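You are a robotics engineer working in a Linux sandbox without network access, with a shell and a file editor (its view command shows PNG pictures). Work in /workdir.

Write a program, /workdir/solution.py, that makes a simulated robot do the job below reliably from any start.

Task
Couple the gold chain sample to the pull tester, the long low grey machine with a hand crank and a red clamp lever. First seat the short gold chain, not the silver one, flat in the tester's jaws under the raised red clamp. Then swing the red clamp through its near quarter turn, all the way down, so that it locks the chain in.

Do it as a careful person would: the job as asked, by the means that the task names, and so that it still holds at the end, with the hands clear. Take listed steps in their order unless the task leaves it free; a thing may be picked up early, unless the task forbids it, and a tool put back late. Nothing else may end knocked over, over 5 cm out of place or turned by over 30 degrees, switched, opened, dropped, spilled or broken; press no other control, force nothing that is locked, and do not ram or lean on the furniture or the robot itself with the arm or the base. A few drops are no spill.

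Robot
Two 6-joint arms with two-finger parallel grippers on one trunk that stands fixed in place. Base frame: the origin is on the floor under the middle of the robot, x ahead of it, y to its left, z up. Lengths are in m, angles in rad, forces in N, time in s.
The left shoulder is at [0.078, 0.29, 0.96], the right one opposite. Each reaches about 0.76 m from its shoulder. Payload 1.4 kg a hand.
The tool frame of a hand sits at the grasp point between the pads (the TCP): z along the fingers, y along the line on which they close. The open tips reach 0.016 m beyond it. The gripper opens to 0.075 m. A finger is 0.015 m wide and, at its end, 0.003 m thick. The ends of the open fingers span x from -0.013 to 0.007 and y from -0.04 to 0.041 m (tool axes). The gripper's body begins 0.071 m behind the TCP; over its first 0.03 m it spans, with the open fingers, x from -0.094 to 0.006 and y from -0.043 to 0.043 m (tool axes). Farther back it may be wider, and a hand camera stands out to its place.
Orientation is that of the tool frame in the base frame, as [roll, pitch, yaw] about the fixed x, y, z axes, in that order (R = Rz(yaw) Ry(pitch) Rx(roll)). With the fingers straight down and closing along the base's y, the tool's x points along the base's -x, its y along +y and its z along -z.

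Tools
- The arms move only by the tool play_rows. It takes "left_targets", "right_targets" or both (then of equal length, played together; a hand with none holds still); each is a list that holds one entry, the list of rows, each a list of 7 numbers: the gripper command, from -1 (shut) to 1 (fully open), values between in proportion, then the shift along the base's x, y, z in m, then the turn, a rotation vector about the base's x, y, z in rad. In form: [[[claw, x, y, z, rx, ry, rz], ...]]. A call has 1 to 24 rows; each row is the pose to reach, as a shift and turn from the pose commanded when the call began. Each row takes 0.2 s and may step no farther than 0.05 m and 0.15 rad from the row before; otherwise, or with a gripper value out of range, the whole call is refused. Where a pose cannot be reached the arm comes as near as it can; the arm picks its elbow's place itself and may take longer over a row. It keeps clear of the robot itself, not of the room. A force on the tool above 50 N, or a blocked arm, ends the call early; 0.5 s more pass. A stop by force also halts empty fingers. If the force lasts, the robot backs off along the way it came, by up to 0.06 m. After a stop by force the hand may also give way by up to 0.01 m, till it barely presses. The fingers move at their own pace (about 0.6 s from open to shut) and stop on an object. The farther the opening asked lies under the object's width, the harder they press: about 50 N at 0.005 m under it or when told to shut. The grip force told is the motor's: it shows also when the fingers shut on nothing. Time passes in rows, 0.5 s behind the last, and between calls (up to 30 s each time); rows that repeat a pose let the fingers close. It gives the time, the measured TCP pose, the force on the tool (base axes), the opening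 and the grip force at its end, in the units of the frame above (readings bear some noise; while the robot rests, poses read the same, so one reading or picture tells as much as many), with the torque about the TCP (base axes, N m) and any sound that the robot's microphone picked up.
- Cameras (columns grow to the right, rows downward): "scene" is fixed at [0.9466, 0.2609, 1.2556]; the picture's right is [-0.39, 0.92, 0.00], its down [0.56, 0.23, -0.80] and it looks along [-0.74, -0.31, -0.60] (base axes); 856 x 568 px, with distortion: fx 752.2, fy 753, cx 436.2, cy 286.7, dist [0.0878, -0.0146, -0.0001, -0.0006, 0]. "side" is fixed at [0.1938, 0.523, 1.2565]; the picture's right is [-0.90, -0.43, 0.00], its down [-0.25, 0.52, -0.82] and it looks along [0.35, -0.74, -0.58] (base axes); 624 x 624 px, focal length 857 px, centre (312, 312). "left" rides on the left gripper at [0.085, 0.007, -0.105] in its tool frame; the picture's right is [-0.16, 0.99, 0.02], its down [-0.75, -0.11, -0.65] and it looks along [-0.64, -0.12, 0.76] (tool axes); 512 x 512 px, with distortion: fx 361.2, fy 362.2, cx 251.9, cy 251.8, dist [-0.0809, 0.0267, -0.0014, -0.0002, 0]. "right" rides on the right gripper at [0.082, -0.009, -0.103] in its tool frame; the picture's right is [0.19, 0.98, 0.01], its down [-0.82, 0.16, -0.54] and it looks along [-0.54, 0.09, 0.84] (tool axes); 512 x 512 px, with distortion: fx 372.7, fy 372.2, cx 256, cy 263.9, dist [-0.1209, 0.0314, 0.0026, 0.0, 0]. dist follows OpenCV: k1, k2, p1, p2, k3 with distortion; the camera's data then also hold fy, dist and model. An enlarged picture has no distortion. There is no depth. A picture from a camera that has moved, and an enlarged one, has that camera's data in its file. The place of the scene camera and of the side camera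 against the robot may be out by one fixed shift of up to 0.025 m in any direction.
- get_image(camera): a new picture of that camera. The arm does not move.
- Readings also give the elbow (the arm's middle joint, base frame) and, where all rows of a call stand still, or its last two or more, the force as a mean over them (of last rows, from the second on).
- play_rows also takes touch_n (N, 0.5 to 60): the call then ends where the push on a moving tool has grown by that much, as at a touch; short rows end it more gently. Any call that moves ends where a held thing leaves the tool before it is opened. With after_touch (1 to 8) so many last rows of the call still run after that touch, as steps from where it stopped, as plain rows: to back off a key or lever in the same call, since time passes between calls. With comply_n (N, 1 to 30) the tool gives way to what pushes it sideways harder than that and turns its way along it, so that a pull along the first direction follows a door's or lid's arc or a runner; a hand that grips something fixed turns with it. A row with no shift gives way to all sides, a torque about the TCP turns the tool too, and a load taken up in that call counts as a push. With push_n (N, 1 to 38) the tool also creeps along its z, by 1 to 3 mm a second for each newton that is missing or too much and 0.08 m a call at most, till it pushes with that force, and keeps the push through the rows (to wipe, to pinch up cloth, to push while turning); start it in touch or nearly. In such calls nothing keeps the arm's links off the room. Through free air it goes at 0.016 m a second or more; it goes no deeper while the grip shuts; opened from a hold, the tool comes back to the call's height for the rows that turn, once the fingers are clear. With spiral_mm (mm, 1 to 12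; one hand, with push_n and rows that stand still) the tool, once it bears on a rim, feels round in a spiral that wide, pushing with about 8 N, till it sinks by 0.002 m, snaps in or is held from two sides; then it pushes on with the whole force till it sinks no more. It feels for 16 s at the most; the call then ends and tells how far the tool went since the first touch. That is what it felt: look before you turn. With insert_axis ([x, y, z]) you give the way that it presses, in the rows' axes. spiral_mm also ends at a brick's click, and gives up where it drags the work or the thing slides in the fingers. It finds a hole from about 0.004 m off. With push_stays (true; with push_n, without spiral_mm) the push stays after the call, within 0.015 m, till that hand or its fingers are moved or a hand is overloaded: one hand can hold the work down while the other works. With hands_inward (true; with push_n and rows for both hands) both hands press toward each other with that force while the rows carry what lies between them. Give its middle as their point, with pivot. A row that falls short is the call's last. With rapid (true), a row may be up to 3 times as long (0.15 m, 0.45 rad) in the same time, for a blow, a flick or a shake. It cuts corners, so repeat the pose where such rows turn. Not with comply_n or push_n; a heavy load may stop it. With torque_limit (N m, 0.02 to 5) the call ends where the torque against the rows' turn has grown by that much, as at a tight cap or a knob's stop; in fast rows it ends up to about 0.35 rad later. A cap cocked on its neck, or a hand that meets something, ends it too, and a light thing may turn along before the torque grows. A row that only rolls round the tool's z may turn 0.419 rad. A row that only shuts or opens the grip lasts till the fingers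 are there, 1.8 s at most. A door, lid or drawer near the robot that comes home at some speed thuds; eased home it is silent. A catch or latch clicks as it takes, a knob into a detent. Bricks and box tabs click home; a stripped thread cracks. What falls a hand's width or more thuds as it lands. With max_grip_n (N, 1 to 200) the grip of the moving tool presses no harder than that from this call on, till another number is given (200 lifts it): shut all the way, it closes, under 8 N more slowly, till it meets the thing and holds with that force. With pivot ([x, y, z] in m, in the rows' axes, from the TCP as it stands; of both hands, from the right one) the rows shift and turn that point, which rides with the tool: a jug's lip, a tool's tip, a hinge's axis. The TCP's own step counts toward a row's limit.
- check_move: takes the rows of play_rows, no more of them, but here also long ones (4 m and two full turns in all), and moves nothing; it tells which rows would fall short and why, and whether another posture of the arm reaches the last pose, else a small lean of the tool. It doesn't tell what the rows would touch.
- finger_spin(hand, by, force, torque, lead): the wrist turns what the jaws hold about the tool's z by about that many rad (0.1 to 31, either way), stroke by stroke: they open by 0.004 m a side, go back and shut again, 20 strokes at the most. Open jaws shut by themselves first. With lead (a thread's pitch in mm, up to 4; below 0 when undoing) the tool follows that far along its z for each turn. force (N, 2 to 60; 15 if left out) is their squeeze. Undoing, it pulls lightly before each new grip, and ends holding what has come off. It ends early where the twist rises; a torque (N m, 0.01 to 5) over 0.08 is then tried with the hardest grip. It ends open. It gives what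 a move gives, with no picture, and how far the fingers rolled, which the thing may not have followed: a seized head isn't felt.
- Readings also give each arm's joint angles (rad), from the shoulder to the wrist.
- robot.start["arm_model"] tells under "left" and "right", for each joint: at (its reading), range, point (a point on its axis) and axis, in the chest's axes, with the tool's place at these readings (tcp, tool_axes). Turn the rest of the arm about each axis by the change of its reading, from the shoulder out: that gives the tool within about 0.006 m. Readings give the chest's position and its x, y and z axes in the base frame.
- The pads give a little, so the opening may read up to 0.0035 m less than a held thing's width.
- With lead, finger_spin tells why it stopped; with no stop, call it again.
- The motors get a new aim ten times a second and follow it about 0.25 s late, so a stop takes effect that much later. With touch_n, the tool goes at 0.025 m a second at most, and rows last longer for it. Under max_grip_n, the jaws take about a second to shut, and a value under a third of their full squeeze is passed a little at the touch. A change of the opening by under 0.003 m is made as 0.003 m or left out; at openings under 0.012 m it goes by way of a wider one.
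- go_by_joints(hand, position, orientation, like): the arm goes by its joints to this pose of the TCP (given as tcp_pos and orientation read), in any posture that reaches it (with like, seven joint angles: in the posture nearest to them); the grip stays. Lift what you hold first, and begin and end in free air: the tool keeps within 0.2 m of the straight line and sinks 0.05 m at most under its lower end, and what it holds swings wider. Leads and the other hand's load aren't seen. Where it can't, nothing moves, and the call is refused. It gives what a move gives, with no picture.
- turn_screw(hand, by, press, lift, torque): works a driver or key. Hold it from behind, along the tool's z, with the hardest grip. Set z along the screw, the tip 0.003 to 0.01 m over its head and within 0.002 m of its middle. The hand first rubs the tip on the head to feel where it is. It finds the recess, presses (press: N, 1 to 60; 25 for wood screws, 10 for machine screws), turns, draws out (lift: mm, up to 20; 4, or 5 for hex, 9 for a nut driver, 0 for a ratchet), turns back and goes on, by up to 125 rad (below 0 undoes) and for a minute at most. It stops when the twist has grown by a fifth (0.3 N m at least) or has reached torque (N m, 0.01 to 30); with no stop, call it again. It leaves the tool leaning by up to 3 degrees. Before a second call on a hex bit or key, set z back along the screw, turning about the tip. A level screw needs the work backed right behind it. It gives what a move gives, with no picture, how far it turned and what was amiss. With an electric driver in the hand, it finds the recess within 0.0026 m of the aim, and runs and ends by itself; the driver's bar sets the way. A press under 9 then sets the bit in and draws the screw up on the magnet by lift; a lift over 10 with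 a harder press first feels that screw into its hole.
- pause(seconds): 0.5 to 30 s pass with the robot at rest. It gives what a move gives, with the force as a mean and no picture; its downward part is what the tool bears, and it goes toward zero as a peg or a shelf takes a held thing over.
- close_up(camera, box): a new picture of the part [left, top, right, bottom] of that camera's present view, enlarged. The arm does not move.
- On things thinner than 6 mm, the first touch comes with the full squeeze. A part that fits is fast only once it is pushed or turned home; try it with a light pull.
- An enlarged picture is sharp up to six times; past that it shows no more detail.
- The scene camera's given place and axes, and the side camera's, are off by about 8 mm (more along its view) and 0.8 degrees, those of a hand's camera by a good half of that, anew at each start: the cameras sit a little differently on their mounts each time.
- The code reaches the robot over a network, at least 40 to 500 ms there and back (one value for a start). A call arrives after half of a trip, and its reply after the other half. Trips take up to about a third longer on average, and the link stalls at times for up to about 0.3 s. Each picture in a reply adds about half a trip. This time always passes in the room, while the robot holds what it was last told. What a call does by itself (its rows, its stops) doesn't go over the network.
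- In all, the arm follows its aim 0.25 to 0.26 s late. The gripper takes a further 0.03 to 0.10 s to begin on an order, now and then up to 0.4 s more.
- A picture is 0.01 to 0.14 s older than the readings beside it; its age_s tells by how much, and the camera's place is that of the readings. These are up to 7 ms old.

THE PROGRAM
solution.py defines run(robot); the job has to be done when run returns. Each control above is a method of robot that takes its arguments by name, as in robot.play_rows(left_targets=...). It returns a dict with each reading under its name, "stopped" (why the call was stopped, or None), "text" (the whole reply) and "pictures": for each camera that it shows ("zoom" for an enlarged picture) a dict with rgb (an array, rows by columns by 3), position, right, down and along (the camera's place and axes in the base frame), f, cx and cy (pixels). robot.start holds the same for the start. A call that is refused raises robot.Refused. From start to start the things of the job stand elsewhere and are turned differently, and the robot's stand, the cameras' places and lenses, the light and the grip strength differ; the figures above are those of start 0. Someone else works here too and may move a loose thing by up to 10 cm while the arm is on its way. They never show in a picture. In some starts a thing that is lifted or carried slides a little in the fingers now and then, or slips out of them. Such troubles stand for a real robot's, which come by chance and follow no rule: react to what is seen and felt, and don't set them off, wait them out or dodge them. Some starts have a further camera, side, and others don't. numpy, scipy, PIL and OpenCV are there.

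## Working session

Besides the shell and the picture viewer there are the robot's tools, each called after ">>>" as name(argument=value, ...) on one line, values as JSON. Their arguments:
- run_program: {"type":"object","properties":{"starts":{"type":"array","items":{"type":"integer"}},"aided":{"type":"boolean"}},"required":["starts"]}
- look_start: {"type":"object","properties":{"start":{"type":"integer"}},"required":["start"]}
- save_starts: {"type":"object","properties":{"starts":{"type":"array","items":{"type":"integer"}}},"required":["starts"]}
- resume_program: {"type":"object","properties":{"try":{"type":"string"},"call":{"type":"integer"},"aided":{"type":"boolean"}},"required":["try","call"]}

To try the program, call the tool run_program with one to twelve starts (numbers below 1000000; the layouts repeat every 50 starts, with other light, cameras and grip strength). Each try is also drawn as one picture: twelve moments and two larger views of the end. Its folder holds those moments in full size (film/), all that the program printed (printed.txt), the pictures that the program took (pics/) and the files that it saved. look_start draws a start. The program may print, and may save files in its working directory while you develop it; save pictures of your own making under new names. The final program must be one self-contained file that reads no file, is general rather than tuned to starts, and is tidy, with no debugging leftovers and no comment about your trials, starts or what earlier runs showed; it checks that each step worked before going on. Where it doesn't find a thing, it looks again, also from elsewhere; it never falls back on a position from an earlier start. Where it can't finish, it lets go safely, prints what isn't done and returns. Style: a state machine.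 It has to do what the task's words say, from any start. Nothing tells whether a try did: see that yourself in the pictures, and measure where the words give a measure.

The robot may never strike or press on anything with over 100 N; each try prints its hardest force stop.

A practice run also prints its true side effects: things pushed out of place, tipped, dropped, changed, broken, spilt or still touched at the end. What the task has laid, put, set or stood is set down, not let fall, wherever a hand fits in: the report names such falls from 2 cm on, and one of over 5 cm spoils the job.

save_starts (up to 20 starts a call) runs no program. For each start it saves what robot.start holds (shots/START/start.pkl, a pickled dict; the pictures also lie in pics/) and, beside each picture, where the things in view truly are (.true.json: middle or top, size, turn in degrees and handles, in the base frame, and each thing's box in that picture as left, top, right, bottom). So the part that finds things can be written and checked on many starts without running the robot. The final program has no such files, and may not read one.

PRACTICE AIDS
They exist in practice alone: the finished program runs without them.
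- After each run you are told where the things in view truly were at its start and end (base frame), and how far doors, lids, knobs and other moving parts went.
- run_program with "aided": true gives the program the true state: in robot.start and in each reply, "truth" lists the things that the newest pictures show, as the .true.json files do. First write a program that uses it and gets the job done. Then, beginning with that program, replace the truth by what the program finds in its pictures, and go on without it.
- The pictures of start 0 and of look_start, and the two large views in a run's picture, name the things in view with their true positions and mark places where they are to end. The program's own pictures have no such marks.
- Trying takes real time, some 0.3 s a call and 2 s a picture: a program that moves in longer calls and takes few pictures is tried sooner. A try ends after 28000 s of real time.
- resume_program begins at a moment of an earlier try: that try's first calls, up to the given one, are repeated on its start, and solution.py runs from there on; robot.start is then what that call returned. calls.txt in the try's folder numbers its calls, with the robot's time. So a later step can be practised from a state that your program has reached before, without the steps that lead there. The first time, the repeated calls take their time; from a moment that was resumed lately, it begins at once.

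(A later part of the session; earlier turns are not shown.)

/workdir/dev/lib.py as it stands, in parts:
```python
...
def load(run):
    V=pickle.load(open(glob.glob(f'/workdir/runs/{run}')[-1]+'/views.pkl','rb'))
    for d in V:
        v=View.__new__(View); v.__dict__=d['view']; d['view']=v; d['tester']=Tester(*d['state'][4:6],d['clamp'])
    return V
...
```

```bash
cd /workdir && cat src/f_pilot.py src/g_plan.py
```

```text
# ---------------------------------------------------------------------------- moving about

class Setback(Exception):
    """A step did not work."""


class Pilot(Arm):
    """An arm steered by true tool poses in the tester's frame."""

    STAND = (0.12, 1.05)  # base x and z up to which the robot's own stand and shoulders reach
    REST_HEIGHT = 1.13

    def __init__(self, robot, hand, scene):
        super().__init__(robot, hand)
        self.scene = scene
        self.load = None  # pose of a held chain in the tool's frame
        self.rest = pose((0.3, 0.4 * self.side, self.REST_HEIGHT), 0.4 * self.side * Z) @ tilted(40 * DEG)

    @property
    def tool(self):
        return self.scene.hand(self)

    def reaches(self, tools, spare=0.06):
        return self.scene.joints(self, tools, spare)[1]

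    def bearing(self, point):
        """Heading from the arm's base to a point."""
        way = point - carry(inverse(self.scene.frame()), self.points[0])
        return np.arctan2(way[..., 1], way[..., 0])

    def clearance(self, tools, opening, load=None):
        """Least distance of the hand at each pose from the tester, the bench and the robot's stand."""
        centres, radii = hand_spheres(opening)
        if load is not None:
            links = carry(load, np.outer(np.linspace(-0.5, 0.5, 5), CHAIN_SIZE * X))
            centres, radii = np.r_[centres, links], np.r_[radii, np.zeros(5)]
        points = carry(tools, centres)
        ahead = (carry(self.scene.frame(), points)[..., ::2] - self.STAND).max(-1)
        return (np.minimum(self.scene.tester.distance(points), ahead) - radii).min(-1)

    def look(self):
        view = self.adopt(self.robot.get_image(camera=self.hand)["pictures"][self.hand])
        self.scene.place(view)
        return view

    def follow(self, path, stride, opening=None):
        return self.sweep(self.scene.joints(self, path[1:])[0], stride, opening)

    def route(self, goal):
        """The lowest and straightest path to a goal that keeps clear of things, or None."""
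        ends = np.array([self.tool, goal])
        share = np.linspace(0, 1, 41)[:, None]
        first, last = self.solve(self.scene.frame() @ ends)[0]
        swung = inverse(self.scene.frame()) @ self.forward(first + share * (last - first))
        bow = swung[:, :3, 3] - (ends[0, :3, 3] * (1 - share) + ends[1, :3, 3] * share)
        ramp = np.minimum(1, 4 * np.minimum(share, 1 - share))
        at_ends = np.minimum(self.clearance(ends, self.opening, self.load), 20 * MM) - 2 * MM
        needed = np.interp(share[:, 0], (0, 0.3, 0.7, 1), (at_ends[0], 18 * MM, 18 * MM, at_ends[1]))
        for lift, back, straight in grid((0, 0.03, 0.06, 0.1, 0.15), (0, 0.04, 0.08), (1, 0)):
            path = pose(ramp * (lift * Z - back * X) - straight * bow) @ swung
            if (self.reaches(path[3:], 0.0).all()
                    and (self.clearance(path, self.opening, self.load) >= needed).all()):
                return path
        return None

    def travel(self, goal, opening=None):
        path = self.route(goal)
        if path is None:
            raise Setback(f"the {self.hand} hand has no free way")
        if not self.follow(path, 0.04 if self.load is None else 0.025, opening):
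            raise Setback(f"the {self.hand} arm was stopped on its way")

    def glide(self, goal):
        """Go a short way, slowly."""
        if not self.swing(self.forward(np.clip(self.scene.joints(self, goal)[0], *self.limits)), 8 * MM):
            raise Setback(f"the {self.hand} hand was stopped")

    def nudge(self, step):
        """Shift and turn the commanded pose by a small step in the tester's axes."""
        step = (np.reshape(step, (2, 3)) @ self.scene.frame()[:3, :3].T).ravel()
        return self.swing(advanced(self.command, step), 4 * MM)

    def correction(self, goal):
        """A cautious step that makes up for what the soft joints fall short of a goal."""
        bounds = np.repeat([6 * MM, 2 * DEG], 3)
        return np.clip(0.85 * difference(goal, self.tool), -bounds, bounds)

    def settle(self, goal):
        for _ in range(4):
            if length(self.correction(goal) * [1, 1, 0.5, 0.05, 0.05, 0.05]) < 1.2 * MM:
                break
            self.nudge(self.correction(goal))

    def touch_down(self, goal):
        """Lower the tool, steering it over a goal, till it sinks no more. Its height over the goal."""
        for _ in range(14):
            step, before = self.correction(goal), self.tool[2, 3] - goal[2, 3]
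            step[2] = -np.clip(0.6 * before, 4 * MM, 15 * MM)
            if not self.nudge(step):
                break
            height = self.tool[2, 3] - goal[2, 3]
            strain = self.pose[2, 3] - self.command[2, 3]
            if before - height < 1.2 * MM and strain > np.clip(height + 6 * MM, 9 * MM, 18 * MM):
                return height
        raise Setback(f"the {self.hand} hand did not come to rest where it was lowered")

    def rise(self):
        """Lift the hand high over where it is; this needs no knowledge of the bench."""
        way = self.command[:3, 3] - self.points[0]
        heading, out = np.arctan2(way[1], way[0]), np.clip(length(way[:2]), 0.28, 0.5)
        above = pose(self.points[0] * (X + Y), heading * Z) @ pose((out, 0, self.REST_HEIGHT))
        return any(self.swing(above @ tilted(25 * DEG + 1.8 * (out - 0.2))) for _ in range(2))

    def park(self):
        if length(self.pose[:3, 3] - self.rest[:3, 3]) < 0.05:
            return
        path = self.route(inverse(self.scene.frame()) @ self.rest) if self.scene.found else None
        if path is None or not self.follow(path, 0.04):
            if not (self.rise() and self.swing(self.rest)):
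                raise Setback(f"the {self.hand} arm cannot get out of the way")

    def viewpoints(self, target, distance):
        """Tool poses from which the camera sees a point well clear of the fingers, best first."""
        options = grid(np.arange(-10, 60, 10) * DEG, np.arange(-60, 61, 20) * DEG, (1, 0.85, 1.2, 1.5))
        tilt, swing, farther = options.T
        sight = carry(self.mount, np.outer(farther * distance, unit(np.array([0, -0.3, 1]))))
        tools = pose(target) @ turned(Z, self.bearing(target) + swing) @ tilted(tilt) @ pose(-sight)
        good = self.reaches(tools) & (self.clearance(tools, FULL_OPENING) > 45 * MM)
        cost = np.abs(tilt) + 0.5 * np.abs(self.bearing(target) / 2 + swing) + 2 * np.abs(np.log(farther))
        return tools[good][cost[good].argsort()]


# ---------------------------------------------------------------------------- planning

PICK_OPENING = 32 * MM
RELEASE_OPENING = 21 * MM
CHAIN_GRIP, HANDLE_GRIP = 45, 40  # N
HOVER = 50 * MM
HOLDS = grid(np.arange(-20, 46, 5) * DEG, np.array([0, -14, 14, -28, 28]) * MM)  # pitch, off middle
PICK_ROLLS = np.arange(-20, 21, 5) * DEG
SEAT_ROLLS = np.arange(-55, 56, 5) * DEG
HANDLE_IN_TOOL = np.array([-3.0, 0.0, 4.0]) * MM

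Plan = namedtuple("Plan", "cost arm hold source target")


def hold_of(pitch, off_middle):
    """The tool in the frame of a chain that its fingertips hold by the long edges."""
    return pose(np.multiply.outer(off_middle, X) - Z * CHAIN_SIZE / 2) @ tilted(pitch) @ pose(-FINGERTIP)


def rolled(chains, roll):
    """Lying chains, tipped onto one long edge."""
    _, half_width, half_height = CHAIN_SIZE / 2
    lift = half_width * np.abs(np.sin(roll)) - half_height * (1 - np.cos(roll))
    return chains @ pose(np.multiply.outer(lift, Z)) @ turned(X, roll)


def facing(chain, other):
    """A chain's pose, turned end for end if that brings it nearer to another one."""
    return chain if chain[:3, 0] @ other[:3, 0] > 0 else chain @ turned(Z, np.pi)


def seat_of(tester):
    return pose(Z * tester.chain / 2) @ turned(Z, np.pi / 2)


def stances(arm, chains, holds, rolls, opening):
    """For each lying chain and hold: the cost and the frame of the arm's best way to stand over it.

    The frame is the chain's, turned end for end or not, and rolled as far as the hand has to lean.
    """
    flip, roll = grid((0, np.pi), rolls).T
    frames = rolled(chains[:, None] @ turned(Z, flip), roll)
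    tools, hovers = ((frames[:, None] @ pose(Z * height) @ holds[:, None]).reshape(-1, 4, 4)
                     for height in (0, HOVER))
    good = arm.reaches(tools) & arm.reaches(hovers, 0.04)
    cost = np.full(len(tools), np.inf)
    if good.any():
        room = arm.clearance(tools[good], opening)
        cramped = np.interp(room / MM, (1, 5, 10), (0.4, 0.1, 0)) + 0.1 * ~arm.reaches(tools[good], 0.13)
        cost[good] = np.where(room > 1 * MM, cramped, np.inf)
    cost = cost.reshape(len(chains), len(holds), -1) + np.abs(roll)
    return cost.min(2), frames[np.arange(len(chains))[:, None], cost.argmin(2)]


def plan_move(arm, sources, targets, rolls, holds=HOLDS, extra_cost=0):
    """For each lying chain, the arm's best plan to bring it to one of some targets."""
    awkward = np.abs(holds) @ [0.4, 15]
    holds = hold_of(*holds.T)
    pick_cost, picks = stances(arm, sources, holds, PICK_ROLLS if len(sources) == 1 else [0], PICK_OPENING)
    put_cost, puts = stances(arm, targets, holds, rolls, RELEASE_OPENING)
    put_cost = put_cost + np.reshape(extra_cost, (-1, 1))
    costs = 3 * pick_cost + put_cost.min(0) + awkward
    return [Plan(cost[i], arm, holds[i], frames[i], puts[put_cost[:, i].argmin(), i])
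            for cost, frames, i in zip(costs, picks, costs.argmin(1))]


def plan_seating(arms, chain):
    seat = seat_of(arms[0].scene.tester)[None]
    return min((plan_move(arm, chain[None], seat, SEAT_ROLLS)[0] for arm in arms), key=lambda plan: plan.cost)


def plan_relay(arms, chain, spots):
    """Bring a chain to the one of some bare spots from where it is best seated."""
    seat = seat_of(arms[0].scene.tester)[None]
    places = (pose(spots)[:, None] @ turned(Z, np.arange(0, 180, 20) * DEG)).reshape(-1, 4, 4)
    plain_holds = grid(np.arange(0, 26, 5) * DEG, [0])
    onward = np.min([[plan.cost for plan in plan_move(arm, places, seat, SEAT_ROLLS, plain_holds)]
                     for arm in arms], 0)
    best = np.argsort(onward + 0.5 * length(places[:, :3, 3] - chain[:3, 3]))[:150]
    rolls = np.array([-30, -15, 0, 15, 30]) * DEG
    return min((plan_move(arm, chain[None], places[best], rolls, HOLDS, onward[best])[0] for arm in arms),
               key=lambda plan: plan.cost)


def handle_grip(tester, angle, tilts):
    """The tool holding the clamp's handle by its ends; tilts are those with the clamp shut and raised."""
    tilt = np.interp(angle, (0, CLAMP_RAISED), tilts)
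    return pose(tester.handle(angle)) @ tilted(tilt) @ pose(-HANDLE_IN_TOOL)


def plan_clamping(arms):
    """The arm and the tilts with which the clamp is best swung."""
    tester, angles = arms[0].scene.tester, np.linspace(0, CLAMP_RAISED, 9)
    options = []
    for arm, tilts in itertools.product(arms, grid(np.arange(25, 66, 5), np.arange(30, 91, 5)) * DEG):
        arc = handle_grip(tester, angles, tilts)
        path = np.r_[arc, arc[[0, -1]] @ pose(-Z * HOVER)]
        if arm.reaches(path).all() and arm.clearance(path, FULL_OPENING).min() > -2 * MM:
            cost = (np.abs(tilts - 40 * DEG).mean() + np.ptp(tilts) + abs(arm.bearing(np.zeros(3)))
                    + 0.3 * (not arm.reaches(path, 0.15).all()))
            options.append((cost, arm, tilts))
    if not options:
        raise Setback("the clamp is out of reach")
    return min(options, key=lambda option: option[0])[1:]
```

```bash
cd /workdir && cat src/h_job.py; cat dev/trace.py dev/rec.py dev/lib.py dev/mk.sh; cat dev/t14.py
```

```text
# ---------------------------------------------------------------------------- the job

# Where the bench is searched: arm, point in the tester's frame, distance of the camera.
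SEARCH = [("left", -0.10, 0.12, 0.40), ("right", -0.10, -0.10, 0.40), ("left", -0.11, 0.38, 0.38),
          ("left", -0.13, 0.18, 0.26), ("left", 0.02, 0.30, 0.36), ("left", -0.17, 0.55, 0.42),
          ("right", -0.13, -0.30, 0.36), ("right", -0.13, 0.00, 0.26), ("right", 0.00, 0.00, 0.24)]
MOST_SETBACKS = 8
MOST_PICKS = 9


class Job:
    """The state machine. Each state does one step, checks it and returns the next state."""

    def __init__(self, robot):
        self.robot = robot
        self.scene = Scene()
        self.arms = {hand: Pilot(robot, hand, self.scene) for hand in ("left", "right")}
        self.arm = self.arms["left"]  # the arm at work; the other one is parked
        self.chain = None             # pose of the gold chain when last seen
        self.plan = None
        self.seatings = self.picks = self.setbacks = 0
        self.seated = self.clamped = False

    def run(self):
        state = self.find_tester
        while state:
            try:
                state = state()
            except (Setback, self.robot.Refused) as trouble:
                print(f"Setback in {state.__name__}: {trouble}.")
                self.setbacks += 1
                state = self.recover if self.setbacks < MOST_SETBACKS else None
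        self.finish()

    # ---- states

    def find_tester(self):
        if not self.setbacks:
            pictures = self.robot.start["pictures"]
            for name in sorted(pictures):
                self.scene.place(self.arms[name].adopt(pictures[name]) if name in self.arms else View(pictures[name]))
        for arm in self.arms.values():
            arm.park()
        for hand, tilt, heading in itertools.product(self.arms, (30 * DEG, 45 * DEG), (-0.6, 0)):
            if not self.scene.found:
                arm = self.use(self.arms[hand])
                arm.swing(pose((0.36, 0.14 * arm.side, arm.REST_HEIGHT), heading * arm.side * Z) @ tilted(tilt))
                arm.look()
        if not self.scene.found:
            raise Setback("the pull tester is not to be seen")
        return self.find_chain

    def find_chain(self):
        last_seen = [] if self.chain is None else [(self.arm.hand, *self.chain[:2, 3], 0.3)]
        for hand, x, y, distance in last_seen + SEARCH:
            view = self.view_of([x, y, self.scene.tester.bench], distance, self.arms[hand])
            glimpse = view and self.spot_chain(view, (x, y), 0.45)
            if glimpse is None:
                continue
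            view = self.view_of(glimpse[:3, 3], 0.24)
            self.chain = view and self.spot_chain(view, glimpse[:2, 3], 0.16)
            if self.chain is not None:
                return self.judge_chain
        raise Setback("the gold chain is not to be seen")

    def judge_chain(self):
        """Go on to the clamp if the chain lies in its seat; else plan the chain's next move."""
        self.seated = self.in_seat(self.chain, slack=1 + 0.3 * min(self.seatings // 2, 2))
        if self.seated:
            return self.grip_handle
        if self.scene.clamp < CLAMP_RAISED - 15 * DEG:
            return self.grip_handle
        if self.picks >= MOST_PICKS:
            return None
        arms = list(self.arms.values())
        self.plan = plan_seating(arms, self.chain)
        if self.plan.cost > 1.8:
            relay = self.relay(arms)
            if relay and relay.cost + 0.5 < self.plan.cost:
                self.plan = relay
        if not np.isfinite(self.plan.cost):
            raise Setback("the gold chain lies where the fingers cannot take it")
        return self.reach_chain

    def reach_chain(self):
        """Come down over the chain, looking on the way whether it still lies there."""
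        arm, hold = self.use(self.plan.arm), self.plan.hold
        arm.travel(self.plan.source @ pose(Z * HOVER) @ hold, PICK_OPENING)
        for height in (20 * MM, 0):
            expected, chain = self.chain, self.spot_chain(arm.look(), self.chain[:2, 3], 0.15, 0.6)
            if chain is None:
                raise Setback("the gold chain is no longer where it was seen")
            self.chain = chain = facing(chain, expected)
            moved = difference(chain, expected)
            if length(moved[:3]) > 15 * MM or length(moved[3:]) > 10 * DEG:
                self.picks += 1
                return self.judge_chain
            self.plan = self.plan._replace(source=chain @ inverse(expected) @ self.plan.source)
            if height:
                arm.glide(self.plan.source @ pose(Z * height) @ hold)
        return self.pick_chain

    def pick_chain(self):
        arm, grip = self.arm, self.plan.source @ self.plan.hold
        self.picks += 1
        arm.touch_down(grip)
        arm.set_fingers(0, max_grip_n=CHAIN_GRIP)
        arm.load = inverse(self.plan.hold)
        self.check_grip()
        arm.glide(self.plan.source @ pose(Z * 40 * MM) @ self.plan.hold)
        self.check_grip()
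        return self.carry_chain

    def carry_chain(self):
        arm = self.arm
        self.gauge_load()
        hover = self.plan.target @ pose(Z * HOVER) @ inverse(arm.load)
        before_seat = pose([-0.11, 0, 0]) @ self.plan.target @ inverse(arm.load)
        if self.in_seat(self.plan.target) and arm.route(before_seat) is not None:
            arm.travel(before_seat)
            self.check_grip()
        arm.travel(hover)
        self.check_grip()
        return self.lay_chain

    def lay_chain(self):
        """Set the chain down on its lower edge, so that it tips flat onto its place, and let go."""
        arm, target = self.arm, self.plan.target
        target = pose(target[:3, 2] * (X + Y) * 8 * MM) @ target
        self.gauge_load()
        for _ in range(3):
            arm.glide(target @ pose(Z * 15 * MM) @ inverse(arm.load))
            height = arm.touch_down(target @ inverse(arm.load))
            self.gauge_load()
            if height < 8 * MM and length(difference(arm.tool @ arm.load, target)[:2]) < 2.5 * MM:
                break
        self.seatings += self.in_seat(self.plan.target)
        arm.load = None
        arm.set_fingers(RELEASE_OPENING)
        arm.glide(pose(target[:3, 2] * (HOVER + 10 * MM)) @ arm.tool)
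        return self.check_chain

    def check_chain(self):
        chain = self.spot_chain(self.arm.look(), self.chain[:2, 3], 0.1)
        if chain is None:
            raise Setback("the gold chain is not where it was laid")
        self.chain = chain
        return self.judge_chain

    def grip_handle(self):
        arm, self.tilts = plan_clamping(list(self.arms.values()))
        self.use(arm).travel(self.handle_grip() @ pose(-Z * HOVER))
        arm.set_fingers(FULL_OPENING)
        if not self.scene.read_clamp(arm.look()):
            raise Setback("the clamp is not to be seen")
        for short in (25 * MM, 0):
            arm.glide(self.handle_grip() @ pose(-Z * short))
            arm.settle(self.handle_grip() @ pose(-Z * short))
        arm.set_fingers(0, max_grip_n=HANDLE_GRIP)
        self.check_handle()
        return self.swing_clamp

    def swing_clamp(self):
        """Lead the handle along its arc: down if the chain is seated, else up out of the way."""
        arm, tester, clicks = self.arm, self.scene.tester, self.arm.clicks
        end, way = (0, -1) if self.seated else (CLAMP_RAISED, 1)
        lead = 15 * MM
        for _ in range(60):
            angle = self.scene.clamp
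            tangent = unit(tester.handle(angle + way * 10 * DEG) - tester.handle(angle))
            arm.glide(pose(tangent * lead) @ self.handle_grip())
            self.check_handle()
            self.scene.clamp = tester.clamp_angle(carry(arm.tool, HANDLE_IN_TOOL))
            progress, to_go = way * (self.scene.clamp - angle), way * (end - self.scene.clamp)
            if to_go < 8 * DEG and progress < 1 * DEG and (arm.clicks > clicks or lead > 50 * MM):
                break
            lead = np.clip(lead + np.clip(6 - progress / DEG, -15, 6) * MM, 15 * MM, 85 * MM)
        self.let_go(arm)
        return self.check_clamp

    def check_clamp(self):
        if not self.scene.read_clamp(self.arm.look()):
            raise Setback("the clamp is not to be seen")
        if not self.seated:
            return self.find_chain
        self.clamped = self.scene.clamp < 4 * DEG
        if not self.clamped:
            raise Setback("the clamp is not all the way down")
        return None

    def recover(self):
        self.let_go(self.arm)
        return self.find_chain if self.scene.found else self.find_tester

    def finish(self):
        for action in [lambda: self.let_go(self.arm)] + [arm.park for arm in self.arms.values()]:
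            try:
                action()
            except (Setback, self.robot.Refused) as trouble:
                print(f"While clearing the hands: {trouble}.")
        if self.seated and self.clamped:
            print("Done: the gold chain lies in the jaws and the red clamp is down on it.")
        elif self.seated:
            print("Not done: the gold chain lies in the jaws, but the clamp is not seen to be down.")
        else:
            print("Not done: the gold chain is neither seated in the jaws nor clamped.")

    # ---- steps that the states share

    def use(self, arm):
        if arm is not self.arm:
            self.arm.park()
            self.arm = arm
        return arm

    def view_of(self, point, distance, only=None):
        """A picture of a point by a hand's camera, or None if no hand gets to see it."""
        for arm in [only] if only else sorted(self.arms.values(), key=lambda arm: arm is not self.arm):
            for tool in arm.viewpoints(np.array(point), distance)[:5]:
                if arm.route(tool) is not None:
                    self.use(arm).travel(tool)
                    arm.set_fingers(FULL_OPENING)
                    return arm.look()
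        return None

    def spot_chain(self, view, near, reach, least_shown=0.75):
        """Pose of the gold chain if a view shows it near a place, on the bench or on the tester."""
        tester, found = self.scene.tester, []
        for level, middle, extent in ((tester.bench, near, reach), (0, (0, 0), (0.06, 0.07)),
                                      (tester.ledge, (-0.047, 0), (0.025, 0.25))):
            plane = pose([*middle, level + tester.chain[2] / 2])
            found += [bar for bar in TopView(view, tester, plane, extent).gold_chains(ANY_HEADING, least_shown)
                      if abs(tester.level(bar.pose[:3, 3]) - level) < 3 * MM]
        return max(found, key=lambda bar: bar.merit).pose if found else None

    def relay(self, arms):
        tester = self.scene.tester
        between = carry(inverse(self.scene.frame()), self.scene.state[:3] * (X + Z))[1]
        plane = pose([-0.16, between - 0.03, tester.bench + tester.chain[2] / 2])
        view = self.view_of(plane[:3, 3], 0.36)
        spots = TopView(view, tester, plane, (0.16, 0.24)).bare_spots(55 * MM) if view else []
        return plan_relay(arms, self.chain, spots) if len(spots) else None

    def in_seat(self, chain, slack=1.0):
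        off = np.abs(np.r_[chain[:3, 3] - seat_of(self.scene.tester)[:3, 3], chain[0, 0]])
        return bool((off < slack * np.array([6 * MM, 4 * MM, 8 * MM, 6 * DEG])).all())

    def check_grip(self):
        self.chain = self.arm.tool @ self.arm.load
        if not 0.65 < self.arm.opening / self.scene.tester.chain[1] < 1.3:
            raise Setback("the gold chain is not held by its edges")

    def gauge_load(self):
        """See how far the chain lies along the fingers from where it should."""
        arm = self.arm
        self.check_grip()
        top = TopView(arm.look(), self.scene.tester, arm.tool @ arm.load, (0.08, 0.02))
        for bar in top.gold_chains([0], 0.25)[:1]:
            arm.load = arm.load @ pose(X * (inverse(top.plane) @ bar.pose)[0, 3])

    def handle_grip(self):
        return handle_grip(self.scene.tester, self.scene.clamp, self.tilts)

    def check_handle(self):
        if abs(self.arm.opening - HANDLE_LENGTH * self.scene.tester.scale[0]) > 6 * MM:
            raise Setback("the clamp's handle is not in the fingers")

    def let_go(self, arm):
        """Set down a chain that is still held, or ease off the handle; then open and draw back."""
        if arm.load is not None and arm.opening > 3 * MM:
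            back = self.plan.source @ inverse(arm.load)
            if length(difference(back, arm.tool)[:3]) > 20 * MM:
                arm.travel(self.plan.source @ pose(Z * 30 * MM) @ inverse(arm.load))
                arm.touch_down(back)
        if arm.load is not None:
            self.chain, arm.load = arm.tool @ arm.load, None
        if arm.asked_opening < RELEASE_OPENING:
            arm.swing(arm.pose, 8 * MM)
            arm.set_fingers(min(FULL_OPENING, arm.opening + 15 * MM))
        if self.scene.found and arm.clearance(arm.tool, arm.opening) < 25 * MM:
            arm.glide(arm.tool @ pose(-Z * HOVER))


def run(robot):
    Job(robot).run()
_V=[]
def run(robot):
    robot=Rec(robot); job=Job(robot); aided='truth' in robot.start
    if aided:
        try: t=true_tester(truth(robot.start)); TF=pose(t[:3],[0,0,t[3]])
        except KeyError: aided=False
    def P(c): return 'None' if c is None else '(%.1f %.1f %.1f %.0f)'%(*c[:3,3]*1e3,np.arctan2(c[1,0],c[0,0])/DEG%180)
    def true_now():
        if not aided: return ''
        c=truth(robot.last).get('chain test length')
        return 'TRUE '+P(inverse(TF)@pose(c['centre'],[0,0,c['yaw']*DEG]))+' h%.0f'%((c['foot_top_z'][1]-c['foot_top_z'][0])*1e3) if c else ''
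    def wrap(cls,n,show):
        f=getattr(cls,n)
        def g(self,*a,**k):
            try: r=f(self,*a,**k)
            except Exception as e:
                if cls is Job and show is state: dbg('XX',n,repr(e),state(self,a,None))
                raise
            m=show(self,a,r)
            if m is not None: dbg(('' if show is state else '   ')+n,m)
            return r
        g.__name__=n; setattr(cls,n,g)
    def state(j,a,r):
        A=j.arm; return 't%.0f c%d %s tip%s op%.1f chain%s %s'%(robot.last['time'],len(robot.log),A.hand[0],carry(A.tool,FINGERTIP)*1e3,A.opening*1e3,P(j.chain if A.load is None else A.tool@A.load),true_now())
    for n in STATES: wrap(Job,n,state)
    def spot(j,a,r):
        d=dict(a[0].__dict__); d['arm']=None; _V.append(dict(view=d,args=a[1:],state=j.scene.state.copy(),clamp=j.scene.clamp,result=r,true=true_now()))
        return 'v%d lock%d %s'%(len(_V)-1,a[0].locked,P(r))
    wrap(Job,'spot_chain',spot)
    def gauge(j,a,r):
        d=dict(j.arm.view.__dict__); d['arm']=None; _V.append(dict(view=d,plane=j.arm.tool@j.arm.load,state=j.scene.state.copy(),clamp=j.scene.clamp,true=true_now()))
        return 'v%d lock%d %s slid %.1f %s %s'%(len(_V)-1,j.arm.view.locked,r,(j.plan.hold@j.arm.load)[0,3]*1e3,P(j.arm.tool@j.arm.load),true_now())
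    wrap(Job,'gauge_load',gauge)
    def plan(j,a,r):
        p=j.plan
        if r and r.__name__=='reach_chain': return 'plan %s %.2f pitch %d off %d roll %d -> %d at %s'%(p.arm.hand[0],p.cost,round(np.arcsin(p.hold[0,2])/DEG),round(carry(p.hold,FINGERTIP)[0]*1e3),round(np.arcsin(p.source[2,1])/DEG),round(np.arcsin(p.target[2,1])/DEG),P(p.target))
    wrap(Job,'judge_chain',plan)
    wrap(Pilot,'touch_down',lambda A,a,r:'%s F%s strain %.1f'%(difference(A.tool,a[0])*U6,A.force,(A.pose[2,3]-A.command[2,3])*1e3))
    wrap(Scene,'read_clamp',lambda s,a,r:'%s lock%d %.1f'%(r,a[0].locked,s.clamp/DEG))
    sw=[]
    wrap(Job,'check_handle',lambda j,a,r:sw.append('%.0f/%.0f%s'%(j.scene.tester.clamp_angle(carry(j.arm.tool,HANDLE_IN_TOOL))/DEG,length(j.arm.force),'*'*j.arm.clicks)))
    wrap(Job,'swing_clamp',lambda j,a,r:' '.join(sw))
    try: job.run()
    except Exception: dbg(traceback.format_exc()); raise
    finally:
        pickle.dump(_V,open('views.pkl','wb'))
        dbg('heard',[(i,l) for i,(n,k,r) in enumerate(robot.log) for l in r.get('text','').split('\n') if l.startswith('heard')])
STATES='find_tester find_chain reach_chain pick_chain carry_chain lay_chain check_chain grip_handle swing_clamp check_clamp recover finish'.split()


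# ======== dev wrapper
import pickle, builtins, time as _time, traceback
np.set_printoptions(precision=1,suppress=True,linewidth=200)
_L=open('dbg.txt','w')
def dbg(*a): _L.write(' '.join(str(x) for x in a)+'\n'); _L.flush()
U6=np.r_[[1e3]*3,[1/DEG]*3]
class Rec:
    def __init__(s,robot): s.r=robot; s.log=[('start',{},robot.start)]; s.start=robot.start; s.Refused=robot.Refused; s.last=robot.start
    def __getattr__(s,n):
        def f(**k):
            r=getattr(s.r,n)(**k); s.log.append((n,k,r))
            if 'left_tcp_pos' in r: s.last=r
            if r.get('stopped') or 'out of reach' in r['text']: dbg('  !!',n,r.get('stopped'),r['text'][:200].replace('\n',' '))
            if r.get('sound'): dbg('  sound',r['sound'])
            return r
        return f
    def save(s): pickle.dump(s.log,open('log.pkl','wb'))
def truth(r):
    T={}
    for t in r['truth']: T.setdefault(t['name'],t)
    return T
def true_tester(T):
    J=np.array(T['pull tester jaws']['top'])
    M=[[0,0,0],[37.1,0,16.1]]; X=[J,T['pull tester clamp']['pivot']]
    for n,m in (('crank',[3,-184.1,47.4]),('power switch',[13.1,85.1,49.5])):
        if 'pull tester '+n in T: M.append(m); X.append(T['pull tester '+n]['pivot'])
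    M=np.array(M)/1e3; X=np.array(X); m=M[:,0]+1j*M[:,1]; x=X[:,0]+1j*X[:,1]
    c=T['chain test length']
    k=((x-x.mean())*np.conj(m-m.mean())).sum(); den=(abs(m-m.mean())**2).sum()
    k0=(c['size'][0]/.082+T['pull tester jaws']['size'][0]/.088)/2*np.exp(1j*np.radians(T['pull tester jaws']['yaw']+90))
    k=(k+k0*0.005)/(den+0.005)
    o=x.mean()-k*m.mean()
    sz,z=np.polyfit(np.r_[M[:,2],-.0486],np.r_[X[:,2],c['foot_top_z'][0]],1)
    return np.array([o.real,o.imag,z,np.angle(k),abs(k),sz])
import sys,pickle,time,glob
sys.path.insert(0,'/workdir/dev')
from sheet import sheet
exec(''.join(open(f).read() for f in sorted(glob.glob('/workdir/src/*.py'))))
np.set_printoptions(precision=2,suppress=True,linewidth=200)
class R: pass
def load(run):
    V=pickle.load(open(glob.glob(f'/workdir/runs/{run}')[-1]+'/views.pkl','rb'))
    for d in V:
        v=View.__new__(View); v.__dict__=d['view']; d['view']=v; d['tester']=Tester(*d['state'][4:6],d['clamp'])
    return V
def topim(P,k=3):
    a=np.clip(np.exp(P.colour)-15,0,255)[...,::-1]*(0.6+0.4*P.seen[...,None]); b=np.repeat(np.clip(P.texture*300,0,255)[...,None],3,2); b[P.seen==0]=(80,0,0)
    return cv2.resize(np.vstack([a,b]).astype(np.uint8),None,fx=k,fy=k,interpolation=cv2.INTER_NEAREST)
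cd /workdir && cat src/*.py dev/rec.py dev/trace.py $@ > solution.py && python -m py_compile solution.py
from lib import *
def rings(P,r=5.2,eps=0.01,sg=0.8):
    gy,gx=np.gradient(P.colour,axis=(0,1)); g=gx+1j*gy
    T=cv2.GaussianBlur(np.dstack([(g**2).real.mean(2),(g**2).imag.mean(2),(abs(g)**2).mean(2)]).astype(np.float32),(0,0),sg)
    o=T[...,:2]/(T[...,2:]+eps**2)*P.seen[...,None]
    k=np.add.outer(1j*np.arange(-9,10),np.arange(-9,10)); w=np.exp(-0.5*((abs(k)-r)/1.5)**2); K=w*np.exp(2j*np.angle(k))/w.sum()
    return cv2.filter2D(o[...,0],-1,K.real)+cv2.filter2D(o[...,1],-1,K.imag)
ims=[]
def add(v,te,pl):
    P=TopView(v,te,pl,(0.08,0.024)); P.texture=np.maximum(rings(P),0)*1.3; ims.append(topim(P,2))
V=load('009_start18')
for i in (6,7,8,10,16,17,2,3):
    d=V[i]; pl=d.get('plane',d.get('result')); add(d['view'],d['tester'],pose([-.23,.162,d['tester'].bench+.003],[0,0,2.1]) if pl is None else pl)
for s,i in ((54,8),(71,8),(71,7),(74,5),(57,8),(59,4),(86,6),(80,6),(57,2),(86,3)):
    d=pickle.load(open(f'runs/008_start{s}/views.pkl','rb'))[i]
    v=View.__new__(View); v.__dict__=d['view']; t=d['t']; TF=pose(t[:3],[0,0,t[3]]); c=d['truth'][0]
    add(v,Tester(*d['state'][4:6],CLAMP_RAISED),inverse(TF)@pose(c['centre'],[0,0,c['yaw']*DEG]))
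V=load('009_start25')
for i in (21,12): d=V[i]; add(d['view'],d['tester'],seat_of(d['tester']))
sheet(ims,4,340,H=204)
```

View /workdir/start0/pics/000_scene.png

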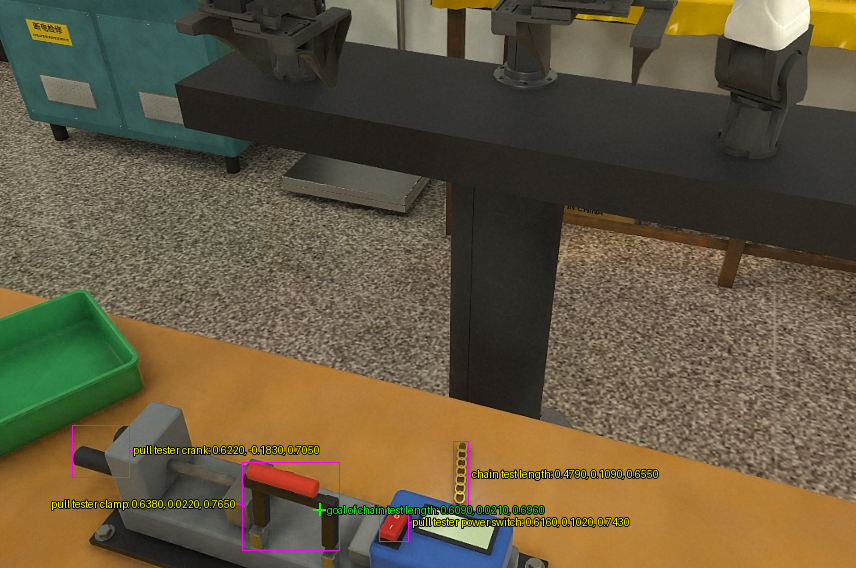

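```bash
cd /workdir && ls runs | tr '\n' ' '; echo; cat dev/t12.py; cat dev/sheet.py; cat dev/t10.py; ls dev; head -c 5000 runs/009_start0/dbg.txt
```

```text
003_start11 003_start3 003_start5 004_start11 005_start2 005_start27 005_start5 006_start11 006_start27 006_start8 007_start11 007_start27 008_start54 008_start57 008_start59 008_start68 008_start71 008_start74 008_start80 008_start86 009_start0 009_start18 009_start25 
import sys,pickle,time,glob
sys.path.insert(0,'/workdir/dev')
from sheet import sheet
exec(''.join(open(f).read() for f in sorted(glob.glob('/workdir/src/[a-f]_*.py'))))
np.set_printoptions(precision=2,suppress=True,linewidth=200)
rows=[];T=[]; miss=[]
for f in sorted(glob.glob('runs/008*/views.pkl')):
    for i,d in enumerate(pickle.load(open(f,'rb'))):
        v=View.__new__(View); v.__dict__=d['view']; t=d['t']; TF=pose(t[:3],[0,0,t[3]])
        te=Tester(*d['state'][4:6],CLAMP_RAISED); t0=time.time()
        P=TopView(v,te,pose([-0.08,0.12,te.bench+.003]),(0.28,0.56)); C=[Sighting(P,*b).__dict__ for b in P.bars(ANY_HEADING)]; T.append(time.time()-t0)
        tr=[carry(inverse(TF),c['centre'])*d['state'][4]/t[4] for c in d['truth']]
        got=[0]*len(tr)
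        for c in C:
            e=[length(c['pose'][:2,3]-p[:2]) for p in tr]; k=int(np.argmin(e))
            c['kind']=k if e[k]<0.03 else 2; c['err']=e[k]*1e3; c['id']=f'{f[14:16]}.{i}{d["tag"][:2]}'
            if c['kind']<2: got[k]=1
            if c['shown']>.75: rows.append(c); c['ratio']=c['links']/max(c['ground'],.1)
        if not got[0]:
            px=((tr[0][:2]-[-0.08,0.12])/P.pixel+P.middle).astype(int)
            if P.seen[px[1],px[0]]: miss.append(f'{f[14:16]}.{i}{d["tag"][:2]}')
print(np.mean(T),'missed',miss)
keys=['level','shown','filled','rhythm','rim','links','ground','ratio','err']
ims=[]
for k in range(3):
    R=[c for c in rows if c['kind']==k]; A=np.array([[c[x] for x in keys] for c in R]); print(k,len(A),'accepted',sum(c['is_chain'] and c['is_gold'] for c in R),keys); print(np.percentile(A,[0,5,50,95,100],axis=0))
    R=sorted(R,key=lambda c:(c['rhythm']-c['rim']+(c['is_chain'] and c['is_gold']))*(1 if k<1 else -1))[:10]
    for c in R:
        im=cv2.resize(np.clip(np.exp(c['colour'])-15,0,255).astype(np.uint8)[...,::-1],None,fx=3,fy=3); cv2.putText(im,f"{k} {c['id']} b{c['rhythm']:.2f} f{c['filled']:.2f} r{c['rim']:.2f} {int(c['is_chain'])}{int(c['is_gold'])}",(2,12),0,0.45,(255,255,255),1); ims.append(im)
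sheet(ims,5,291,H=83)
import sys,cv2,glob,numpy as np,os
def sheet(ims,cols,W,out='/workdir/dev/a.png',labels=None,H=None):
    H=H or W
    o=[]
    for i,im in enumerate(ims):
        s=min(W/im.shape[1],H/im.shape[0]); r=cv2.resize(im,None,fx=s,fy=s,interpolation=cv2.INTER_AREA if s<1 else cv2.INTER_CUBIC)[:H,:W]
        c=np.zeros((H,W,3),np.uint8); c[:r.shape[0],:r.shape[1]]=r
        if labels: cv2.putText(c,str(labels[i]),(3,15),0,0.5,(0,0,0),3); cv2.putText(c,str(labels[i]),(3,15),0,0.5,(255,255,255),1)
        o.append(c)
    while len(o)%cols: o.append(o[0]*0)
    cv2.imwrite(out,np.vstack([np.hstack(o[i:i+cols]) for i in range(0,len(o),cols)]))
if __name__=='__main__':
    f=sys.argv[3:]
    sheet([cv2.imread(x) for x in f],int(sys.argv[1]),int(sys.argv[2]),labels=[os.path.basename(x)[:-4] for x in f])
import sys,pickle,time,glob
sys.path.insert(0,'/workdir/dev')
from vis0 import true_tester,pics
from tr import gt
exec(''.join(open(f).read() for f in sorted(glob.glob('/workdir/src/[a-g]_*.py'))))
np.set_printoptions(precision=2,suppress=True,linewidth=200)
class R: pass
def show(p):
    if not np.isfinite(p.cost): return '--'
    return '%s %.2f pitch %d off %d roll %d -> %d'%(p.arm.hand[0],p.cost,round(np.arcsin(p.hold[0,2])/DEG),round(carry(p.hold,FINGERTIP)[0]*1e3),round(np.arcsin(p.source[2,1])/DEG),round(np.arcsin(p.target[2,1])/DEG))
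if __name__=='__main__':
  for s in range(40):
    r=R(); r.start=pickle.load(open(f'/workdir/shots/{s}/start.pkl','rb')); t=true_tester(s); T=gt(s)
    sc=Scene(); sc.state[:6]=t; c=T['chain test length']
    chain=inverse(sc.frame())@pose(c['centre'],[0,0,c['yaw']*DEG]); A=[Pilot(r,h,sc) for h in('left','right')]
    t0=time.time(); p=plan_seating(A,chain); o=show(p)+' %.1fs'%(time.time()-t0)
    if p.cost>1.5:
        t0=time.time(); q=plan_relay(A,chain,grid(np.arange(-.19,-.11,.02),np.arange(-.1,.3,.02),[chain[2,3]])); o+=' | relay '+show(q)+str(q.target[:2,3])+' %.1fs'%(time.time()-t0)
    t0=time.time(); a,tl=plan_clamping(A)
    print(s,o,'| clamp',a.hand[0],tl/DEG,'%.1f'%(time.time()-t0))
V.pkl
V2.pkl
a.png
base.py
e1.py
e2.py
e3.py
e4.py
em.py
lib.py
m_left.png
m_scene.png
m_side.png
mk.sh
mont.py
parts.pkl
rec.py
sheet.py
summ.py
t1.py
t10.py
t11.py
t12.py
t13.py
t14.py
t2.py
t3.py
t4.py
t5.py
t6.py
t7.py
t8.py
t9.py
tips.pkl
tr.py
trace.py
vis0.py
find_tester t6 c3 l tip[-276.2  401.4  413.2] op75.2 chainNone TRUE (-125.0 95.3 -41.1 15) h6
   spot_chain v0 lock1 (-125.5 96.3 -40.9 15)
   spot_chain v1 lock1 (-126.4 96.3 -41.1 15)
find_chain t13 c8 l tip[-132.8  118.1   69.2] op75.2 chain(-126.4 96.3 -41.1 15) TRUE (-125.0 95.3 -41.1 15) h6
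   judge_chain plan l 0.58 pitch 10 off 0 roll 0 -> 25 at (0.0 0.0 5.2 90)
   spot_chain v2 lock1 (-125.0 95.8 -41.1 15)
   spot_chain v3 lock1 (-125.1 96.1 -41.1 16)
reach_chain t18 c12 l tip[-123.1   95.   -17.1] op31.6 chain(-125.1 96.1 -41.1 16) TRUE (-125.0 95.3 -41.1 15) h6
   touch_down [-0.2  0.6  1.3  0.2  0.4  0.1] F[-1.4 -0.7  6.1] strain 9.4
pick_chain t27 c18 l tip[-127.3   97.6  -11.6] op11.2 chain(-127.3 97.6 -8.6 16) TRUE (-128.9 96.5 -11.1 16) h6
   gauge_load v4 lock1 None slid -2.6 (-130.0 96.8 -9.6 16) TRUE (-128.9 96.5 -11.1 16) h6
carry_chain t34 c21 l tip[-20.8  -2.8  52.1] op11.2 chain(-22.1 -0.2 54.8 90) TRUE (-24.0 -2.2 52.9 90) h11
   gauge_load v5 lock1 None slid -2.6 (-24.3 -1.1 53.3 90) TRUE (-24.0 -2.2 52.9 90) h11
   touch_down [ 3.  -1.4  1.1 -0.3 -0.5 -0. ] F[-5.4  2.9  3.7] strain 11.8
   gauge_load v6 lock1 None slid -2.6 (-0.2 -1.6 6.8 90) TRUE (0.0 -2.4 5.9 90) h11
   touch_down [ 1.9 -2.   2.6 -0.3 -0.3 -0. ] F[-0.7 -0.3  0.8] strain 11.9
   gauge_load v7 lock1 None slid -2.6 (-0.7 -0.9 7.5 90) TRUE (0.0 -2.4 6.9 90) h11
   touch_down [ 0.8 -0.6  1.8 -0.2 -0.1  0. ] F[-7.4  5.5  3.6] strain 11.2
   gauge_load v8 lock1 None slid -3.5 (-2.9 -0.9 7.3 90) TRUE (-3.0 -2.3 5.9 90) h11
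lay_chain t58 c42 l tip[-25.2  -3.9  53.6] op21.2 chain(-2.5 -0.7 7.0 90) TRUE (2.0 -2.5 2.9 90) h6
   spot_chain v9 lock1 (1.0 -2.8 2.7 90)
check_chain t58 c43 l tip[-24.9  -1.4  51.5] op21.2 chain(1.0 -2.8 2.7 90) TRUE (2.0 -2.5 2.9 90) h6
   read_clamp True lock1 81.0
grip_handle t73 c53 l tip[40.8  0.  85. ] op57.2 chain(1.0 -2.8 2.7 90) TRUE (2.0 -2.5 2.9 90) h6
  !! play_rows stopped in row 1 (left hand): the force on the tool passed its limit at 50 N (the readings are from after the stop); the commanded pose is now the measured one time: 95.9 left_tcp_pos: [0.5578, 0.0082, 0.7298] left_orientation: [3.018, 0.873, -3.129] left_force: [2.3, -3.1, 0.5] left_wrist_torque: [0.1, 0.17, 0.07] left_opening: 0.0576 left_gripper_force: 43
XX swing_clamp Setback('the left hand was stopped') t96 c78 l tip[-38.6   1.2  11.3] op57.6 chain(1.0 -2.8 2.7 90) TRUE (2.0 -2.5 2.9 90) h6
recover t100 c81 l tip[-75.3  -4.5  31.5] op72.8 chain(1.0 -2.8 2.7 90) TRUE (2.0 -2.5 2.9 90) h6
   spot_chain v10 lock1 None
   spot_chain v11 lock1 None
   spot_chain v12 lock1 (242.0 -111.4 -41.0 0)
   spot_chain v13 lock1 None
   spot_chain v14 lock1 None
   spot_chain v15 lock1 None
   spot_chain v16 lock0 None
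   spot_chain v17 lock1 None
   spot_chain v18 lock1 None
   spot_chain v19 lock1 None
XX find_chain Setback('the gold chain is not to be seen') t147 c106 r tip[-84.4 -15.3  82.8] op75.2 chainNone TRUE (2.0 -2.5 2.9 90) h6
recover t147 c106 r tip[-84.4 -15.3  82.8] op75.2 chainNone TRUE (2.0 -2.5 2.9 90) h6
   spot_chain v20 lock1 None
   spot_chain v21 lock1 None
   spot_chain v22 lock1 None
   spot_chain v23 lock1 None
   spot_chain v24 lock1 None
   spot_chain v25 lock0 None
   spot_chain v26 lock1 None
   spot_chain v27 lock1 None
   spot_chain v28 lock1 None
XX find_chain Setback('the gold chain is not to be seen') t196 c128 r tip[-80.  -16.   81.1] op75.2 chainNone TRUE (2.0 -2.5 2.9 90) h6
recover t196 c128 r tip[-80.  -16.   81.1] op75.2 chainNone TRUE (2.0 -2.5 2.9 90) h6
   spot_chain v29 lock1 None
   spot_chain v30 lock1 (244.3 -111.4 -41.1 0)
   spot_chain v31 lock1 None
   spot_chain v32 lock1 None
   spot_chain v33 lock1 None
   spot_chain v34 lock0 None
   spot_chain v35 lock1 None
   spot_chain v36 lock1 None
   spot_chain v37 lock1 None
XX find_chain Setback('the gold chain is not to be seen') t242 c150 r tip[-80.6 -16.1  81.2] op75.2 chainNone TRUE (2.0 -2.5 2.9 90) h6
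recover t242 c150 r tip[-80.6 -16.1  81.2] op75.2 chainNone TRUE (2.0 -2.5 2.9 90) h6
   spot_chain v38 lock1 None
   spot_chain v39 lock1 (243.3 -111.4 -41.2 0)
   spot_chain v40 lock1 None
   spot_chain v41 lock1 None
   spot_chain v42 lock1 None
   spot_chain v43 lock0 None
   spot_chain v44 lock1 None
   spot_chain v45 lock1 None
   spot_chain v46 lock1 None
XX find_chain Setback('the gold chain is not to be seen') t289 c172 r tip[-81.5 -17.1  80.5] op75.2 chainNone TRUE (2.0 -2.5 2.9 90) h6
recover t289 c172 r tip[-81.5 -17.1  80.5] op75.2 chainNone TRUE (2.0 -2.5 2.9 90) h6
   spot_chain v47 lock1 None
   spot_chain v48 lock1 None
   spot_chain v49 lock1 None
   spot_chain v50 lock1 None
   spot_chain v51 lock1 None
   spot_chain v52 lock0 None
   spot_chain v53 lock1 None
   spot_chain v54 lock1 None
   spot_chain v55 lock1 None
XX find_chain Setback('the gold chain is not to be seen') t335 c194 r tip[-81.1 -16.5  82.4] op75.2 chainNone TRUE (2.0 -2.5 2.9 90) h6
recover t335 c194 r tip[-81.1 -16.5  82.4] op75.2 chainNone TRUE (2.
```

```bash
cd /workdir && export OMP_NUM_THREADS=1 && python dev/t14.py && python - <<'E'
import sys; sys.path.insert(0,'dev')
from lib import *
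V=load('009_start0')
cv2.imwrite('dev/b.png',np.hstack([V[i]['view'].rgb[...,::-1] for i in (3,6,9)]))
E
```

```text
(no output)
```

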